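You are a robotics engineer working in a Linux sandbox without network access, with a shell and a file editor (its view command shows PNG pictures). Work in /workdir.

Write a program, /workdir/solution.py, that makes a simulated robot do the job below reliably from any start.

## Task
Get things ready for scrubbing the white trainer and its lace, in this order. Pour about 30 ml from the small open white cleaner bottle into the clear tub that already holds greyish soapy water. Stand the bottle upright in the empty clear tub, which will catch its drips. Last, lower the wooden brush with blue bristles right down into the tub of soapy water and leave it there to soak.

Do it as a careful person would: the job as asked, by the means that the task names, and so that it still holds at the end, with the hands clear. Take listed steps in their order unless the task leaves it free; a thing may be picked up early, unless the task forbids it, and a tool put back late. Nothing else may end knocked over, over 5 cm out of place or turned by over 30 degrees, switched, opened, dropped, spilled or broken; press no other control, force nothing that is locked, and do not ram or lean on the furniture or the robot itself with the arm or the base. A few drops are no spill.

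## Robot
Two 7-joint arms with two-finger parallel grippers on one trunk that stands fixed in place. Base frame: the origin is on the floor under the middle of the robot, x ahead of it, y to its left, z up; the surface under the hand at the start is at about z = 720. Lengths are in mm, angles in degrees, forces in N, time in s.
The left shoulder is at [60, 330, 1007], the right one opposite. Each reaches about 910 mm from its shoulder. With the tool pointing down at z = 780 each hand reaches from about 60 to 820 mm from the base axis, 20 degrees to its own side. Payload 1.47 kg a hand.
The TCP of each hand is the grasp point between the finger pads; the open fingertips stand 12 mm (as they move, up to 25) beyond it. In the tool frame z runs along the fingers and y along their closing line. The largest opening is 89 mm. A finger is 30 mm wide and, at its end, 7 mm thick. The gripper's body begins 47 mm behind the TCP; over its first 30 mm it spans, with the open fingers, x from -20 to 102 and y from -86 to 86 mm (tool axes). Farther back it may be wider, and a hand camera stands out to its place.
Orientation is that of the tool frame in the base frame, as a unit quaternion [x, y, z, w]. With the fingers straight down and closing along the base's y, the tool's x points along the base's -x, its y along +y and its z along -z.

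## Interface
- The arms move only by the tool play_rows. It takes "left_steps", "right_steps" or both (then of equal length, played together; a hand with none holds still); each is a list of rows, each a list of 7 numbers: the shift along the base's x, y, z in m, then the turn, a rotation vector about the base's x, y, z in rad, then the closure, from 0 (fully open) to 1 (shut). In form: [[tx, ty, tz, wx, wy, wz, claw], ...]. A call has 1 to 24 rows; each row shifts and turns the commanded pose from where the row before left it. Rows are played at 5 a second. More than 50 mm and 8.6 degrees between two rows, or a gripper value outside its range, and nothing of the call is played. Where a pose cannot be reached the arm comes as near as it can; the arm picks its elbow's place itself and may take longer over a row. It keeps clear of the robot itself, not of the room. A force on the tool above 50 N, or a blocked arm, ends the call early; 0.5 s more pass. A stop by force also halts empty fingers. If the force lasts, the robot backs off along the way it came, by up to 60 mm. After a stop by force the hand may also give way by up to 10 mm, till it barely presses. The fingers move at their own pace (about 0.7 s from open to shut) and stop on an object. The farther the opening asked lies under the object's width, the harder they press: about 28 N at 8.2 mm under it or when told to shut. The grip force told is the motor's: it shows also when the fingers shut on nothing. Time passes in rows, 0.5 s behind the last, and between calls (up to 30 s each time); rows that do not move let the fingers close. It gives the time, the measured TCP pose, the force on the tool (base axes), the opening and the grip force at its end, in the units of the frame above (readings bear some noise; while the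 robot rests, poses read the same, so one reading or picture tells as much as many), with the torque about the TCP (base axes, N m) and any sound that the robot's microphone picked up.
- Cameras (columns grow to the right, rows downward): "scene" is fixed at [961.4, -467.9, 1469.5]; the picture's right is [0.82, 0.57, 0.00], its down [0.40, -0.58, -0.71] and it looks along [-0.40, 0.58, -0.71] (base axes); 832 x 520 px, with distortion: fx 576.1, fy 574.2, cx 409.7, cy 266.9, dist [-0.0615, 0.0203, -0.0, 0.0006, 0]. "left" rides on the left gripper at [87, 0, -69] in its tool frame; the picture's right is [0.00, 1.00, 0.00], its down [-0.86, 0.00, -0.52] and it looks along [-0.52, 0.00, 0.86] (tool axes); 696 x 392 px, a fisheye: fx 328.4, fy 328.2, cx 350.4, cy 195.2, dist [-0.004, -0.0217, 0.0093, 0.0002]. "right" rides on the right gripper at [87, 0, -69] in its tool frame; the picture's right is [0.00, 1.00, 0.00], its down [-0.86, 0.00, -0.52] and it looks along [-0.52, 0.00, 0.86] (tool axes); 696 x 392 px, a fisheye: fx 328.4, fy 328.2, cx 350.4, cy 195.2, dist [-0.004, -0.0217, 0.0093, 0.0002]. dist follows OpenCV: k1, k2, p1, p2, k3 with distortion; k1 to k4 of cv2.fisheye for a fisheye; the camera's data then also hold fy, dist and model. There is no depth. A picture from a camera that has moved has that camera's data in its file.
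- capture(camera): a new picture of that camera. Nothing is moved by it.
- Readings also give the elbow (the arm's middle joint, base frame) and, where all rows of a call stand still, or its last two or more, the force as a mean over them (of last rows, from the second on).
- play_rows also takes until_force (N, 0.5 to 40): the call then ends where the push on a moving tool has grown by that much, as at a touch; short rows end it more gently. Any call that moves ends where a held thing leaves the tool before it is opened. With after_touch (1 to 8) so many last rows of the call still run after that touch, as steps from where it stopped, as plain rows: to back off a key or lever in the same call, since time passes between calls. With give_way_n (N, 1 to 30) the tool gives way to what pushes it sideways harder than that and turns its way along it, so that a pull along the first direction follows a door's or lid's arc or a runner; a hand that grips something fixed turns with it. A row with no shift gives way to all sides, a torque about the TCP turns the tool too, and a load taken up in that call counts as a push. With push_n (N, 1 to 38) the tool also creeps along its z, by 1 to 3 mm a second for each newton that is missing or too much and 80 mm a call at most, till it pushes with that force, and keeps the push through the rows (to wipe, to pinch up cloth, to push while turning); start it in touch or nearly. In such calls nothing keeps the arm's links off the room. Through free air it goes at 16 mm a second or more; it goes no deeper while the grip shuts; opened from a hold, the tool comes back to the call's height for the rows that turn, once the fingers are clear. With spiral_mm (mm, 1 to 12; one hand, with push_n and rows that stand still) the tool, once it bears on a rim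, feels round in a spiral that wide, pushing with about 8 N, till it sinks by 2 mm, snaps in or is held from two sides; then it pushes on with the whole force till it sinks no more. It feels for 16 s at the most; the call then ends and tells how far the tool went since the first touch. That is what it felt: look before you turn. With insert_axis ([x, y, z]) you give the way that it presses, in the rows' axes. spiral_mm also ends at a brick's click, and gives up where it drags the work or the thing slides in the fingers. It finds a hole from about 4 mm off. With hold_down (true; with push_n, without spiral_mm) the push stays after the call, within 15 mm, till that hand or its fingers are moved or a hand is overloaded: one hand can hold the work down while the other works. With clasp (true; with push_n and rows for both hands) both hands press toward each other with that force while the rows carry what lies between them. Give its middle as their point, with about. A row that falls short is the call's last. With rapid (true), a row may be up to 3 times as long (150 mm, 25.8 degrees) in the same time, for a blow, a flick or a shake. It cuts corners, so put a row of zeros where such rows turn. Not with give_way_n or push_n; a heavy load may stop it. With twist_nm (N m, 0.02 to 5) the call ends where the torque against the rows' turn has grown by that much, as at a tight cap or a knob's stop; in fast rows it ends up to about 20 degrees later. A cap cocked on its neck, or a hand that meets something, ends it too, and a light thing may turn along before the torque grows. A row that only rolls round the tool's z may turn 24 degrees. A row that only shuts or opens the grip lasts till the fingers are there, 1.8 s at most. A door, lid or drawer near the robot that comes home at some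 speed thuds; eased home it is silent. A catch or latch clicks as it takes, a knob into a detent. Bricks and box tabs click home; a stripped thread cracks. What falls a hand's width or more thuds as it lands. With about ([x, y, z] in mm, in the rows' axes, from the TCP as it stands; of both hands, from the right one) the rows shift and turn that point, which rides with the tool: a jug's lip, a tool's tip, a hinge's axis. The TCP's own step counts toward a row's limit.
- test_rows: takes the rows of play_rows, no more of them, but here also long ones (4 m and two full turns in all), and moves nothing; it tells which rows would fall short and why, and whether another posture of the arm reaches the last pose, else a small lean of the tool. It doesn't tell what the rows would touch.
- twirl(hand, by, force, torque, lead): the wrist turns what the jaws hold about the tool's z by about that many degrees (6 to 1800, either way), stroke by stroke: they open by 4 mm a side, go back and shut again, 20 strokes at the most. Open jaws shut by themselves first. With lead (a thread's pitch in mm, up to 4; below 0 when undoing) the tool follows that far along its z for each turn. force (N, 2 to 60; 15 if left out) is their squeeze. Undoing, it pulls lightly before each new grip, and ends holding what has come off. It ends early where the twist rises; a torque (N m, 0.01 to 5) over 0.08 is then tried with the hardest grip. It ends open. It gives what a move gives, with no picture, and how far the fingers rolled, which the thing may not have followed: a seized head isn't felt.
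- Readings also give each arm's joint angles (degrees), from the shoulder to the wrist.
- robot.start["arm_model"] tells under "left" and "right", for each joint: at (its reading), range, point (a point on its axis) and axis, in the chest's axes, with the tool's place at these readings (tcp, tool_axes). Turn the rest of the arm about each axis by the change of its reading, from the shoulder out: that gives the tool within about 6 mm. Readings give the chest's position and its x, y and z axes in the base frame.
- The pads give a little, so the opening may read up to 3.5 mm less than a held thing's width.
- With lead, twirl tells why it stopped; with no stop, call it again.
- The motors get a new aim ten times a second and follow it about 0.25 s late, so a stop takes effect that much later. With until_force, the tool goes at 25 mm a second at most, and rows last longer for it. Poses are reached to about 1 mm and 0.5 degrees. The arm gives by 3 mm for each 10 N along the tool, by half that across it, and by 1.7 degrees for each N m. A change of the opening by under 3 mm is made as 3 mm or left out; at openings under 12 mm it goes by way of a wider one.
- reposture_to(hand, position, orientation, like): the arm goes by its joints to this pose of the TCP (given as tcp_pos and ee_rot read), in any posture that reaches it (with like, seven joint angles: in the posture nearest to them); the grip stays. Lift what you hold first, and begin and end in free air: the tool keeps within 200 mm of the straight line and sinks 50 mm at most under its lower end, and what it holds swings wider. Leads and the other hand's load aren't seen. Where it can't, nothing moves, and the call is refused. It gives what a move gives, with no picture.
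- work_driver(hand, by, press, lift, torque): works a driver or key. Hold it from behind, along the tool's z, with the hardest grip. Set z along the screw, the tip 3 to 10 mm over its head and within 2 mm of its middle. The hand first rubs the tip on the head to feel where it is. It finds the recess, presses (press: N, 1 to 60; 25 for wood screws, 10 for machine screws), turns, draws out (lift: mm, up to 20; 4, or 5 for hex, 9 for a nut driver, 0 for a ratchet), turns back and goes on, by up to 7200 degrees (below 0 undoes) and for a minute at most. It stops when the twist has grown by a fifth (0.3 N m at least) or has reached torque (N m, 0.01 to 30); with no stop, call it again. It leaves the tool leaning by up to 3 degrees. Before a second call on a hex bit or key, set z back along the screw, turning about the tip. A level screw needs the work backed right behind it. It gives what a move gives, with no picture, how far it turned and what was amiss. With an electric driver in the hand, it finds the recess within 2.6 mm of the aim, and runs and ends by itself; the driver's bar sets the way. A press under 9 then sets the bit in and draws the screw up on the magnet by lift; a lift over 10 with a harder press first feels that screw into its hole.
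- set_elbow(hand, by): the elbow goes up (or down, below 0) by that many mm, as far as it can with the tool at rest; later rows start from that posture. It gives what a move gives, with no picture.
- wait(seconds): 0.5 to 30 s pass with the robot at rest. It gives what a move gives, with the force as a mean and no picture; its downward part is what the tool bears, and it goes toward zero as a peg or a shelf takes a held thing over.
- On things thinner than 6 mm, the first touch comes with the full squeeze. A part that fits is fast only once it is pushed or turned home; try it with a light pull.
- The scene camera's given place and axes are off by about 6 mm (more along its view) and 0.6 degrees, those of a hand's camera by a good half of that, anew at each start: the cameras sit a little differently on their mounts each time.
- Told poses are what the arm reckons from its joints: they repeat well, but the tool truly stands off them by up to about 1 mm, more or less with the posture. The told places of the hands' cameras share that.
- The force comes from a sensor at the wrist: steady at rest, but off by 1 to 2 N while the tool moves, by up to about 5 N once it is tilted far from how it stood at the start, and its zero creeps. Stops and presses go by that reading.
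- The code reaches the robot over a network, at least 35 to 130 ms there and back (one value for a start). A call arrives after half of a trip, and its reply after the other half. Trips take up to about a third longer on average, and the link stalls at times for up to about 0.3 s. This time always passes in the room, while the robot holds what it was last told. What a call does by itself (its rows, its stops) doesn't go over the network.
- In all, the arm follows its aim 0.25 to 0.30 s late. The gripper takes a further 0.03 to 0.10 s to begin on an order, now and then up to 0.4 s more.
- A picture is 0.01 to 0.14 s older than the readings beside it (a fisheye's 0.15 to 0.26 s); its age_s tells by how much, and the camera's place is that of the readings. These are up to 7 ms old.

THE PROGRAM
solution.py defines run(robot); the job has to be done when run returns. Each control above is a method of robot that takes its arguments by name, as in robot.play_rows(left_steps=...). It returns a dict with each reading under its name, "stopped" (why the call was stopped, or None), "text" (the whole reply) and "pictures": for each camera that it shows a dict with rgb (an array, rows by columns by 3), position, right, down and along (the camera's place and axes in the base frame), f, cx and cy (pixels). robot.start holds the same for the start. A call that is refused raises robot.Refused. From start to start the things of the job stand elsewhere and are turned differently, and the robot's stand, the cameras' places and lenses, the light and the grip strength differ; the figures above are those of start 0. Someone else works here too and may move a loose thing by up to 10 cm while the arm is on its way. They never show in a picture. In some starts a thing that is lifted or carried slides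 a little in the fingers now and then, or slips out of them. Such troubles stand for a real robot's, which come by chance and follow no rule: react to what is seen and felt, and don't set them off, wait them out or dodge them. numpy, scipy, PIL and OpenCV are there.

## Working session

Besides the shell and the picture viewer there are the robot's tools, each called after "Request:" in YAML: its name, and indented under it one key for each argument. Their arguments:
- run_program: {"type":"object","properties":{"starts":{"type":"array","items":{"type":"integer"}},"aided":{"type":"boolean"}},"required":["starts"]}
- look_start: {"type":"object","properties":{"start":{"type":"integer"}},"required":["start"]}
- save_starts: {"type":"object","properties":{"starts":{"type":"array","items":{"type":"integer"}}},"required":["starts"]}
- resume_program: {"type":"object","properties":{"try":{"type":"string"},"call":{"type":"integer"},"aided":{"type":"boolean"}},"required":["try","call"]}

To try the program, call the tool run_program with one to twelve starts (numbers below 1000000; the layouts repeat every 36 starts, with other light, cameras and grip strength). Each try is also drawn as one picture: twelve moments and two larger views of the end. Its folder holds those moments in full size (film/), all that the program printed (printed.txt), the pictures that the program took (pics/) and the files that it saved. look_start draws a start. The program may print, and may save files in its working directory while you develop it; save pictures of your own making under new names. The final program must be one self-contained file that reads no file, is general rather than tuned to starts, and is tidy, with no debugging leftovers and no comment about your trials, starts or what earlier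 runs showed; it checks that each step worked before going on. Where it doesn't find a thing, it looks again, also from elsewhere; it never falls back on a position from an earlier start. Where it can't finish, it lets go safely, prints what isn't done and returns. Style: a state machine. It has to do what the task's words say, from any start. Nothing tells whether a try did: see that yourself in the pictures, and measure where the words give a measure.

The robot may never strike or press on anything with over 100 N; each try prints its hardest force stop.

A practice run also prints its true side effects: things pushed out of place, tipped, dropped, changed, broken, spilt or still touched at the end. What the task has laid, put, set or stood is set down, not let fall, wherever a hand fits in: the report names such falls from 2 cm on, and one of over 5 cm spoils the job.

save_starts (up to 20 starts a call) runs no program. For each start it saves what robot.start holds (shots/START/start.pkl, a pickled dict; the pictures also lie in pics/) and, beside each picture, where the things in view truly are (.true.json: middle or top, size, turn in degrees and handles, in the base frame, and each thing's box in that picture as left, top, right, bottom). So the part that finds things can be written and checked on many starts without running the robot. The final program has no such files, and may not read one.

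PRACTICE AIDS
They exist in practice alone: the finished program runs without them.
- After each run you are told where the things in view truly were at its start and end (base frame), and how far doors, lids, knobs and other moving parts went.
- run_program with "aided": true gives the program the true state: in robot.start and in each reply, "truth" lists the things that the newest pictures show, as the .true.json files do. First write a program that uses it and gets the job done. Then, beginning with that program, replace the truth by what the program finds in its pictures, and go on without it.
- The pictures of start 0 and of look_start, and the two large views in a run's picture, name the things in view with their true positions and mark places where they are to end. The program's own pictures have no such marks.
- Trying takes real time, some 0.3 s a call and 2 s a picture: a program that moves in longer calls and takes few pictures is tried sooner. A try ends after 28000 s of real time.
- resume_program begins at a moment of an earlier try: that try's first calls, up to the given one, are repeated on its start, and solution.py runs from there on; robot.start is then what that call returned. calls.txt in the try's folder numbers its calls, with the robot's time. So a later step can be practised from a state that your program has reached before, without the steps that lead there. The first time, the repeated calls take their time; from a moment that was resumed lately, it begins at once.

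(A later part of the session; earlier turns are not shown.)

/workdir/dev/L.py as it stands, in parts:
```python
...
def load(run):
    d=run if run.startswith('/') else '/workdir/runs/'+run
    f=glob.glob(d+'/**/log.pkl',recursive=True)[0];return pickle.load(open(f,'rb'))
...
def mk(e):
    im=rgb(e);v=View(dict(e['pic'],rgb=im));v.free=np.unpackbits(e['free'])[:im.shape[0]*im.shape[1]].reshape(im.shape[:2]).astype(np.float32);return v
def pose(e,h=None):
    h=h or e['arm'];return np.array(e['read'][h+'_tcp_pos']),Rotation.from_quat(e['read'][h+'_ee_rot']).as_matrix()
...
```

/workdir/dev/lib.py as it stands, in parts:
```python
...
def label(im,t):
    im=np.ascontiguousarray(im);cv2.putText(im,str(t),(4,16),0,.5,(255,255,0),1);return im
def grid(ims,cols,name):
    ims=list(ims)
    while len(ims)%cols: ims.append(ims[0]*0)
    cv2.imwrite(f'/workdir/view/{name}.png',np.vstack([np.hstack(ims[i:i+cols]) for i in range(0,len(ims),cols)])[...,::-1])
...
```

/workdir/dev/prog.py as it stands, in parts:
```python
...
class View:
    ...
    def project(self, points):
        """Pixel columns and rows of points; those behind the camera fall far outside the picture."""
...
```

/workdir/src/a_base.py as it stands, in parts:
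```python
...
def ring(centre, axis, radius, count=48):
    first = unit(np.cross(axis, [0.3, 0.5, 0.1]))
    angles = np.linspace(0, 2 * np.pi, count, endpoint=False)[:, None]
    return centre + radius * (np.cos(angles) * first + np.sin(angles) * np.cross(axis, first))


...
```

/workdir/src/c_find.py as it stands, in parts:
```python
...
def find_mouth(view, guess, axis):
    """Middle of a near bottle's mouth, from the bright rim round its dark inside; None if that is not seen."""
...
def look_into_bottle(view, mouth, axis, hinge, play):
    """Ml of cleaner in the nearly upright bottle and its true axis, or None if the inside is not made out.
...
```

```bash
cd /workdir/dev; cat > t_up.py <<'E'
from L import *
ims=[]
for r in sys.argv[1:]:
    log,mv,d=load(r);P=[e for e in log if e['held'] and e['cam']!='scene' and 'bring_bottle_to' in e['stack']]
    for e in P[1:3]:
        v=mk(e);p,R=pose(e);a=R@e['held'][1];m=find_mouth(v,p+R@e['held'][0],a)
        if m is None: continue
        V,a2=look_into_bottle(v,m,a,R[:,1],4) or (0,a)
        u=v.project(m);K=4.;c=cv2.resize(cv2.getRectSubPix(v.rgb,(101,101),tuple(u)),None,fx=K,fy=K,interpolation=cv2.INTER_CUBIC)
        x=cv2.GaussianBlur(c,(0,0),3)+3;g=np.log(x[...,1]/x[...,0])
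        c=np.clip(c*1.8,0,255).astype(np.uint8);g=np.dstack([np.clip(128+g*800,0,255).astype(np.uint8)]*3)
        for W,col in((V/4,(255,255,0)),(V,(255,0,0))):
            for q in v.project(ring(m-(112-W/1.11)*a2,a2,18.8,36)):
                for im in(c,g): cv2.circle(im,tuple(((q-u+50.5)*K).astype(int).tolist()),1,col,-1)
        ims.append(np.vstack([label(c,f'{r} {V:.1f} {[float(x) for x in look_into_bottle.info]}'),g]))
grid(ims,4,'a')
E
python t_up.py 013_start36 013_start39 013_start68 013_start71
```

```text
(no output)
```

View /workdir/view/a.png

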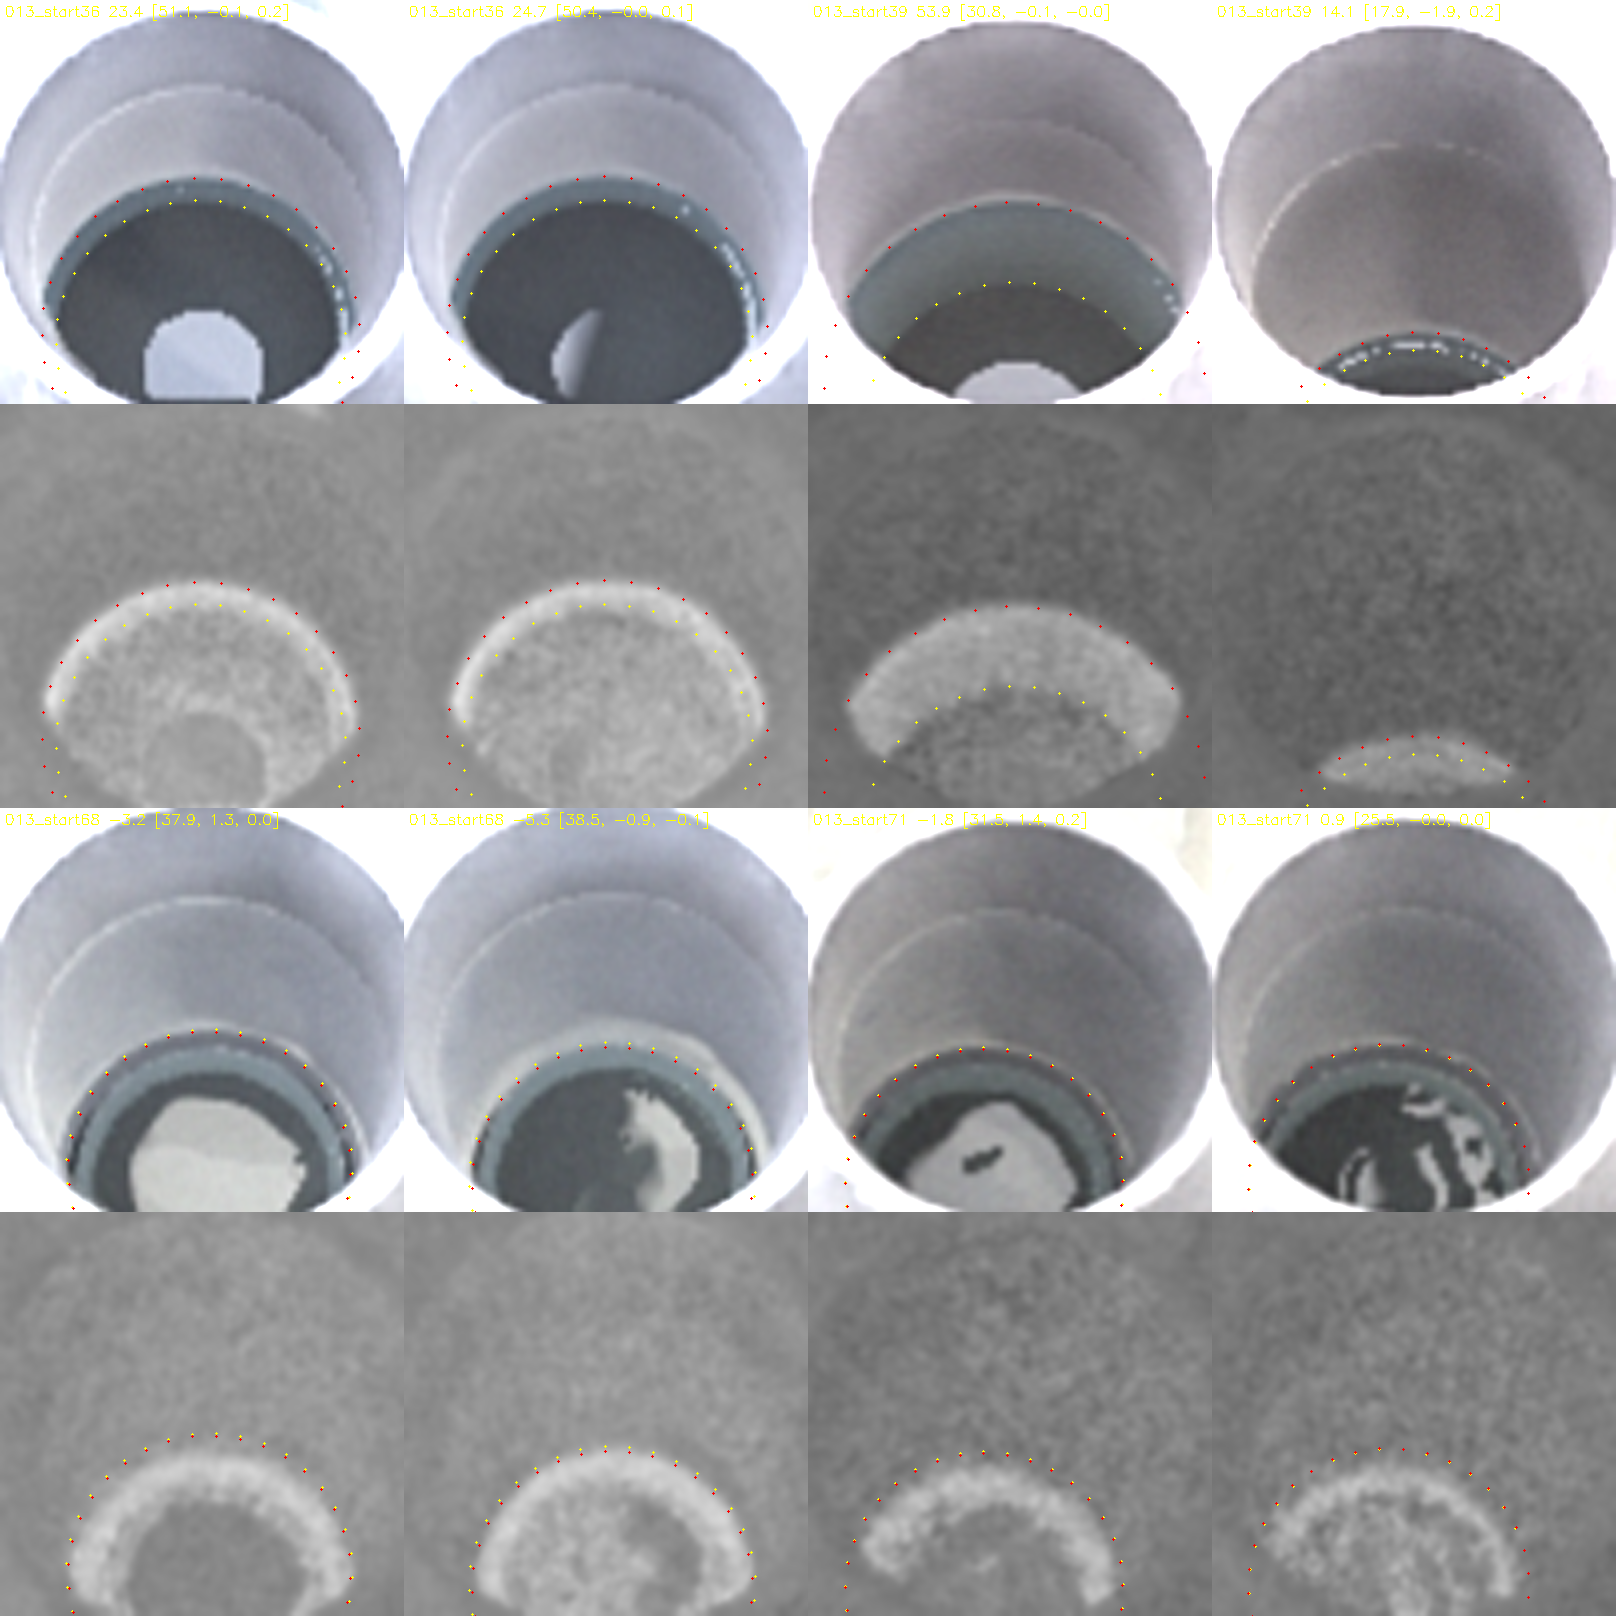

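```bash
cd /workdir && cat build.sh && wc -l src/*.py dev/*.py
```

```text
#!/bin/sh
# build.sh final | Aided | Dev | <file with extra hooks>
cd /workdir; cat src/a_base.py src/b_view.py src/c_find.py src/d_job.py > dev/prog.py
case $1 in
 final) cp dev/prog.py solution.py;;
 Aided|Dev) cat dev/prog.py dev/hooks.py > solution.py; echo "JOB=$1" >> solution.py;;
 *) cat dev/prog.py dev/hooks.py $1 > solution.py;;
esac
python -c "import ast;ast.parse(open('/workdir/solution.py').read())"
   290 src/a_base.py
    59 src/b_view.py
    75 src/c_find.py
   433 src/d_job.py
    24 dev/L.py
    34 dev/bot.py
    31 dev/bot2.py
    18 dev/bp.py
    45 dev/hooks.py
   104 dev/lib.py
    11 dev/mont.py
    10 dev/p1.py
   857 dev/prog.py
    19 dev/reach.py
    13 dev/t_gauge.py
    15 dev/t_plan.py
    16 dev/t_up.py
    13 dev/tab.py
    13 dev/x1.py
  2080 total
```

```bash
cd /workdir && cat src/a_base.py src/b_view.py
```

```text
"""Pour 30 ml of cleaner into the soapy tub, stand the bottle in the empty tub, put the brush in to soak.

Lengths are in mm and angles in degrees, in the robot's base frame.
"""
import itertools
from collections import Counter, namedtuple

import cv2
import numpy as np
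from scipy import ndimage, optimize
from scipy.spatial.transform import Rotation

UP = np.array([0.0, 0.0, 1.0])
TABLE = 720.0

BOTTLE_HEIGHT = 114.0
BOTTLE_RADIUS = 20.0
MOUTH_RADIUS = 11.4
NECK_RADIUS = 10.8
NECK_LENGTH = 16.0
INNER_RADIUS = 18.8
INNER_HEIGHT = 112.0
BOTTLE_GRIP_HEIGHT = 72.0
BRUSH_HALF = np.array([52.0, 22.0])
BRUSH_WOOD_HEIGHT = 16.0
BRUSH_HEIGHT = 34.0
TUB_HALF = np.array([81.0, 56.0])
TUB_FLOOR = TABLE + 4
TUB_RIM = TABLE + 62
WATER_HALF = np.array([67.0, 42.0])
WATER_LEVEL = TABLE + 16

DOSE_ML = 30.0
FULL_OPENING = 89.0
WRIST_REACH = 642.0

# A thing on the table: its middle (x, y) and the heading of its long side.
Place = namedtuple("Place", "xy yaw")


class Trouble(Exception):
    """A step did not work out."""


# ---------------------------------------------------------------- geometry

def unit(vector):
    return np.asarray(vector, float) / np.linalg.norm(vector)


def at_height(xy, z):
    return np.array([xy[0], xy[1], z], float)


def heading(yaw):
    return np.array([np.cos(np.radians(yaw)), np.sin(np.radians(yaw)), 0.0])


def bearing(vector):
    return np.degrees(np.arctan2(vector[1], vector[0]))


def turn(axis, angle):
    return Rotation.from_rotvec(np.radians(angle) * unit(axis)).as_matrix()


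def fold(angle):
    """The angle between two lines, within -90 to 90."""
    return (angle + 90) % 180 - 90


def facing(yaw, pitch):
    """Tool orientation: fingers toward yaw, dipping by pitch, the camera on top."""
    z = np.cos(np.radians(pitch)) * heading(yaw) - np.sin(np.radians(pitch)) * UP
    y = heading(yaw - 90)
    return np.column_stack([np.cross(y, z), y, z])


def to_local(place, points):
    """Coordinates of points along and across a placed thing."""
    return (np.asarray(points)[..., :2] - place.xy) @ turn(UP, place.yaw)[:2, :2]


def to_base(place, local, z):
    xy = place.xy + np.asarray(local, float) @ turn(UP, place.yaw)[:2, :2].T
    return np.concatenate([xy, np.broadcast_to(z, xy.shape[:-1])[..., None]], axis=-1)


def outline_distance(place, half, points):
    """How far points lie outside (above 0) or inside a placed rectangle."""
    over = np.abs(to_local(place, points)) - half
    return np.linalg.norm(np.maximum(over, 0), axis=-1) + np.minimum(over.max(axis=-1), 0)


def tub_clearance(tub, points):
    """Least distance of points from a tub's walls."""
    return np.hypot(outline_distance(tub, TUB_HALF - 2, points), np.maximum(points[:, 2] - TUB_RIM, 0)).min()


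def ring(centre, axis, radius, count=48):
    first = unit(np.cross(axis, [0.3, 0.5, 0.1]))
    angles = np.linspace(0, 2 * np.pi, count, endpoint=False)[:, None]
    return centre + radius * (np.cos(angles) * first + np.sin(angles) * np.cross(axis, first))


def fingertip_reach(opening):
    return 24 - 12 * max(0.0, (opening - 44) / 45) ** 2


def gripper_outline(opening):
    """Points on the gripper's edges, in the tool frame."""
    half, tip = opening / 2, fingertip_reach(opening)
    finger = [(15, half, tip), (15, half + 7, tip), (15, half + 13, tip - 35), (15, half + 32, tip - 61),
              (15, 58 + 0.32 * opening, -52)]
    body = [(25, 0, -47), (25, 50, -47), (37, 50, -77), (37, 0, -77)]
    edges = [np.linspace(a, b, 6) for part in (finger, body) for a, b in zip(part, part[1:])]
    points = [np.vstack(edges) * (sx, sy, 1) for sx in (-1, 1) for sy in (-1, 1)]
    plug = list(itertools.product([-57], (-14, 14), (-80, -98, -115)))
    camera = list(itertools.product([104], (-22, 22), (-60, -98)))
    return np.vstack(points + [plug, camera])


# ---------------------------------------------------------------- arms

class Link:
    """The robot and its latest readings."""

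    def __init__(self, robot):
        self.robot = robot
        self.readings = robot.start

    def call(self, control, **arguments):
        try:
            self.readings = getattr(self.robot, control)(**arguments)
        except self.robot.Refused as refusal:
            raise Trouble(f"{control} was refused: {refusal}") from refusal
        return self.readings["stopped"]


class Arm:
    """One arm: its kinematics and its moves."""

    ELBOW_UP = np.array([0.0, 30.0, 0.0, 90.0, 0.0, -10.0, 0.0])

    def __init__(self, link, name):
        self.link, self.name = link, name
        self.side = 1 if name == "left" else -1
        self.closure = 1 - self.opening / FULL_OPENING
        self.held_width = None
        start = link.robot.start
        model, chest, axes = start["arm_model"][name], start["chest position"], np.array(start["chest axes"])
        self.model_angles = np.array(model["at"])
        self.ranges = np.array(model["range"])
        self.joint_points = np.array(model["point"]) @ axes + chest
        self.joint_axes = np.array([unit(axis) for axis in np.array(model["axis"]) @ axes])
        self.model_position = np.array(model["tcp"]) @ axes + chest
        self.model_rotation = Rotation.from_matrix((np.array(model["tool_axes"]) @ axes).T).as_matrix()
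        self.shoulder = self.joint_points[1]

    def reading(self, key):
        return np.array(self.link.readings[f"{self.name}_{key}"], float)

    @property
    def position(self):
        return self.reading("tcp_pos")

    @property
    def rotation(self):
        return Rotation.from_quat(self.reading("ee_rot")).as_matrix()

    @property
    def opening(self):
        return float(self.reading("grip_width"))

    def yaw_to(self, xy):
        return bearing(xy[:2] - self.shoulder[:2])

    def distance_to(self, xy):
        return np.linalg.norm(xy[:2] - self.shoulder[:2])

    def reaches(self, position, rotation):
        """Whether the wrist of this pose lies within the stretched arm's length."""
        flange = position - 247 * rotation[:, 2] - self.shoulder
        along = flange @ rotation[:, 2]
        return np.hypot(along, np.linalg.norm(flange - along * rotation[:, 2]) - 76) <= WRIST_REACH

    def within_reach(self, position, rotation):
        """The position, drawn in toward the shoulder as far as is needed to reach it."""
        inward = -3 * heading(self.yaw_to(position))
        return next((position + count * inward for count in range(100) if self.reaches(position + count * inward, rotation)),
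                    position)

    def forward(self, angles):
        """Tool position and rotation, and each joint's point and axis, at these joint angles."""
        turns = Rotation.from_rotvec(self.joint_axes * np.radians(angles - self.model_angles)[:, None]).as_matrix()
        rotation, shift, points, axes = np.eye(3), np.zeros(3), [], []
        for point, axis, joint_turn in zip(self.joint_points, self.joint_axes, turns):
            points.append(rotation @ point + shift)
            axes.append(rotation @ axis)
            shift = shift + rotation @ (point - joint_turn @ point)
            rotation = rotation @ joint_turn
        return rotation @ self.model_position + shift, rotation @ self.model_rotation, np.array(points), np.array(axes)

    def posture_for(self, position, rotation):
        """Joint angles for a pose, with the elbow up and the arm heading straight for it."""
        angles = self.ELBOW_UP.copy()
        angles[0] = self.yaw_to(position - 200 * rotation[:, 2])
        for _ in range(100):
            now_position, now_rotation, points, axes = self.forward(angles)
            error = np.r_[position - now_position, 200 * Rotation.from_matrix(rotation @ now_rotation.T).as_rotvec()]
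            if np.linalg.norm(error) < 0.2:
                break
            jacobian = np.vstack([np.cross(axes, now_position - points).T, 200 * axes.T])
            damping = (25 + 2 * np.linalg.norm(error)) * np.eye(6)
            step = jacobian.T @ np.linalg.solve(jacobian @ jacobian.T + damping, error)
            step *= min(1.0, 0.3 / np.abs(step).max())
            angles = np.clip(angles + np.degrees(step), self.ranges[:, 0] + 3, self.ranges[:, 1] - 3)
        return angles

    def swing_to(self, position, rotation):
        """Go to a pose high over the table by the joints, into a posture that is good to work from."""
        stopped = self.link.call("reposture_to", hand=self.name, position=np.asarray(position, float).tolist(),
                                 orientation=Rotation.from_matrix(rotation).as_quat().tolist(),
                                 like=self.posture_for(position, rotation).tolist())
        if stopped:
            raise Trouble(f"the {self.name} arm was stopped: {stopped}")

    def play(self, poses, step=45.0, touch=None):
        """Go through poses, by step mm a row at most.

        With touch (N), stop where the hand meets something, and tell whether it did.
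        """
        poses = [(self.position, self.rotation)] + list(poses)
        rows = []
        for (last_position, last_rotation), (position, rotation) in zip(poses, poses[1:]):
            shift = position - last_position
            spin = Rotation.from_matrix(rotation @ last_rotation.T).as_rotvec()
            count = int(np.ceil(max(1, np.linalg.norm(shift) / step, np.degrees(np.linalg.norm(spin)) / 7)))
            rows += [[*(np.r_[shift / 1000, spin] / count).tolist(), float(np.clip(self.closure, 0, 1))]] * count
        options = {"until_force": touch} if touch else {}
        for first in range(0, len(rows), 24):
            stopped = self.link.call("play_rows", **{f"{self.name}_steps": rows[first:first + 24]}, **options)
            if self.held_width and self.opening < self.held_width - 9:
                raise Trouble("the held thing has slipped")
            if stopped and touch and "as was asked" in stopped:
                return True
            if stopped:
                raise Trouble(f"the {self.name} arm was stopped: {stopped}")
        return False

    def move(self, position, rotation=None, step=35.0, touch=None):
        return self.play([(position, self.rotation if rotation is None else rotation)], step, touch)

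    def confirm(self, position, rotation, slack=6.0):
        """Make sure that the hand stands where it was sent."""
        twist = np.degrees(Rotation.from_matrix(rotation @ self.rotation.T).magnitude())
        if np.linalg.norm(position - self.position) > slack or twist > 5:
            raise Trouble(f"the {self.name} hand fell short of its aim")

    def rise_to(self, height, step=25.0):
        if self.position[2] < height - 1:
            self.move(self.within_reach(at_height(self.position, height), self.rotation), step=step)

    def lower_onto(self, position, rotation, leeway):
        """Go down to a pose and a little beyond till the load rests; tell whether it does within leeway above it."""
        touched = (self.move(position + 14 * UP, rotation, step=4, touch=3)
                   or self.move(position - 12 * UP, rotation, step=2, touch=2.5))
        return touched and self.position[2] < position[2] + leeway

    def open_to(self, opening):
        self.held_width = None
        self.closure = 1 - opening / FULL_OPENING
        self.play([(self.position, self.rotation)] * 6)

    def shut_on(self, least, most):
        """Shut the fingers and make sure that they hold something of the right width."""
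        self.open_to(0.0)
        if not least <= self.opening <= most:
            raise Trouble(f"the fingers shut to {self.opening:.0f} mm")
        self.held_width = self.opening

    def spheres(self):
        """Middles and radii of balls that cover the arm, to tell what it hides in a picture."""
        position, rotation, points, _ = self.forward(self.reading("joint angles"))
        flange = position - 247 * rotation[:, 2]
        chain = [at_height(self.shoulder, TABLE), self.shoulder, points[3], points[5], flange,
                 position - 100 * rotation[:, 2]]
        links = np.vstack([np.linspace(a, b, 9) for a, b in zip(chain, chain[1:])])
        gripper = self.position + gripper_outline(self.opening) @ self.rotation.T
        return [(point, 65.0) for point in links], [(point, 12.0) for point in gripper]


# ---------------------------------------------------------------- pictures

class View:
    """A picture with its camera's geometry and the part of it that the robot does not hide."""

    def __init__(self, picture, hidden_by=()):
        self.rgb = np.asarray(picture["rgb"], np.float32)
        self.origin = np.array(picture["position"], float)
        self.axes = np.array([picture["right"], picture["down"], picture["along"]], float)
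        self.focal = np.array([picture["f"], picture.get("fy", picture["f"])])
        self.centre = np.array([picture["cx"], picture["cy"]])
        self.distortion = np.array(picture.get("dist", np.zeros(5)), float)
        self.fisheye = picture.get("model") == "fisheye"
        self.free = self.free_mask(hidden_by)

    def project(self, points):
        """Pixel columns and rows of points; those behind the camera fall far outside the picture."""
        x, y, z = np.moveaxis((np.asarray(points, float) - self.origin) @ self.axes.T, -1, 0)
        k = self.distortion
        ahead = z > 0.3 * np.hypot(x, y)
        z = np.where(ahead, z, 1.0)
        if self.fisheye:
            radius = np.hypot(x, y) + 1e-9
            angle = np.arctan2(radius, z)
            gain = angle * np.polyval([k[3], k[2], k[1], k[0], 1], angle ** 2) / radius
            u, v = x * gain, y * gain
        else:
            x, y = x / z, y / z
            square = x * x + y * y
            gain = np.polyval([k[4], k[1], k[0], 1], square)
            u = x * gain + 2 * k[2] * x * y + k[3] * (square + 2 * x * x)
            v = y * gain + 2 * k[3] * x * y + k[2] * (square + 2 * y * y)
        return np.where(ahead[..., None], np.stack([u, v], axis=-1) * self.focal + self.centre, -1e4)

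    def free_mask(self, spheres):
        free = np.ones(self.rgb.shape[:2], np.uint8)
        if self.fisheye:
            rows, columns = np.indices(free.shape)
            free[np.hypot(columns - self.centre[0], rows - self.centre[1]) > 1.04 * self.focal[0]] = 0
        for middle, radius in spheres:
            distance = np.linalg.norm(middle - self.origin)
            column, row = self.project(middle)
            if distance > 2.5 * radius and max(abs(column), abs(row)) < 3000:
                cv2.circle(free, (int(column), int(row)), int(self.focal[0] * radius / distance) + 2, 0, -1)
        return free.astype(np.float32)

    def sample(self, image, points):
        """Values of an image of this view at points in space, 0 outside it."""
        pixels = self.project(points).astype(np.float32)
        grid = pixels.reshape(-1, pixels.shape[-2], 2)
        return cv2.remap(image, grid, None, cv2.INTER_LINEAR).reshape(pixels.shape[:-1] + image.shape[2:])


def table_grid(place, half, z, cell):
    """Points of a level grid round a place; the first index runs along it, the second across."""
    along, across = (np.arange(-int(h / cell), int(h / cell) + 1) * cell for h in np.broadcast_to(half, 2))
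    return to_base(place, np.stack(np.meshgrid(along, across, indexing="ij"), axis=-1), z)
```

```bash
cd /workdir && cat src/c_find.py
```

```text
# ---------------------------------------------------------------- the held bottle

def polish(score, start, scale):
    """The nearby maximum of a score."""
    simplex = start + np.eye(len(start) + 1, len(start)) * scale
    fit = optimize.minimize(lambda x: -score(x), start, method="Nelder-Mead",
                            options={"initial_simplex": simplex, "xatol": 0.03, "fatol": 1e-3})
    return fit.x, -fit.fun


def find_mouth(view, guess, axis):
    """Middle of a near bottle's mouth, from the bright rim round its dark inside; None if that is not seen."""
    light = np.log(cv2.GaussianBlur(view.rgb.mean(axis=2), (0, 0), 0.7) + 10)
    rings = np.array([ring(np.zeros(3), axis, MOUTH_RADIUS + offset) for offset in (0, -1.2, 1.2)])

    def contrast(middles):
        rim, inner, outer = np.moveaxis(view.sample(light, middles[..., None, None, :] + rings), -2, 0)
        shown = np.minimum(inner, outer) > 2
        return (shown * (np.tanh(3 * (rim - inner)) + np.tanh(6 * np.minimum(rim - outer, rim - inner)))).mean(axis=-1)

    across = unit(np.cross(axis, np.cross(view.axes[0], axis)))
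    steps = np.array(list(itertools.product(np.arange(-7, 7.1, 0.7), np.arange(-18, 18.1, 0.7), range(-18, 10, 3))))
    middles = guess + steps @ np.array([across, np.cross(axis, across), axis])
    scores = np.concatenate([contrast(part) for part in np.array_split(middles, 4)])
    middle, score = polish(contrast, middles[scores.argmax()], 0.5)
    find_mouth.score = score
    return middle if score > 0.6 else None


def look_into_bottle(view, mouth, axis, hinge, play):
    """Ml of cleaner in the nearly upright bottle and its true axis, or None if the inside is not made out.

    Two rings show through the mouth: where the teal cleaner meets the wall, and the edge of the dark bottom, which
    refraction lifts by a quarter of the depth. The axis may be off by up to play degrees about the hinge.
    """
    colour = np.log(cv2.GaussianBlur(view.rgb, (0, 0), 0.8) + 10)
    features = np.dstack([colour.mean(axis=2), colour[..., 1] - colour[..., 0]])
    spokes = ring(np.zeros(3), axis, 1.0, 60)

    def tipped(pivot, lean):
        return turn(hinge, pivot) @ turn(np.cross(axis, hinge), lean)

    def edge(points, outward, now_axis):
        """How much darker and how much greener it is just inside a ring than outside, where the neck shows it."""
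        outer, inner = points + 0.7 * outward, points - 0.7 * outward
        shown = 1.0
        for depth in (0, NECK_LENGTH):
            middle, rays = mouth - depth * now_axis, outer - view.origin
            crossing = view.origin + rays * ((middle - view.origin) @ now_axis / (rays @ now_axis))[..., None]
            shown = shown * np.clip(NECK_RADIUS - 0.1 - np.linalg.norm(crossing - middle, axis=-1), 0, 0.5) * 2
        step = view.sample(features, inner) - view.sample(features, outer)
        return -shown * step[..., 0], shown * step[..., 1]

    def agreement(levels, pivot, lean):
        rotation = tipped(pivot, lean)
        now_axis, outward = rotation @ axis, spokes @ rotation.T
        bottom = mouth - INNER_HEIGHT * now_axis + INNER_RADIUS * outward
        depths = np.reshape(levels, (-1, 1, 1)) * now_axis[2] - INNER_RADIUS * outward[:, 2:]
        darker, greener = edge(bottom + depths / now_axis[2] * now_axis, outward, now_axis)
        surface = np.tanh(greener / 0.07) + 0.5 * np.tanh(darker / 0.2)
        darker, greener = edge(bottom + 0.25 * depths * UP, outward, now_axis)
        floor = np.tanh(darker / 0.25) - 0.5 * np.tanh(np.maximum(greener, 0) / 0.07)
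        return (surface + floor).sum(axis=1) - 2 * (pivot / play) ** 2 - lean ** 2

    levels, pivots = np.arange(1.0, 80.0), np.arange(-play, play + 0.1, 0.25)
    scores = np.array([agreement(levels, pivot, 0) for pivot in pivots])
    row, column = np.unravel_index(scores.argmax(), scores.shape)
    (level, pivot, lean), score = polish(lambda x: agreement(*x)[0], np.array([levels[column], pivots[row], 0]),
                                         (1.0, 0.2, 0.3))
    look_into_bottle.info = (round(score, 1), round(pivot, 1), round(lean, 1))
    if score < 5:
        return None
    return np.pi * INNER_RADIUS ** 2 * level / 1000, tipped(pivot, 0) @ axis
```

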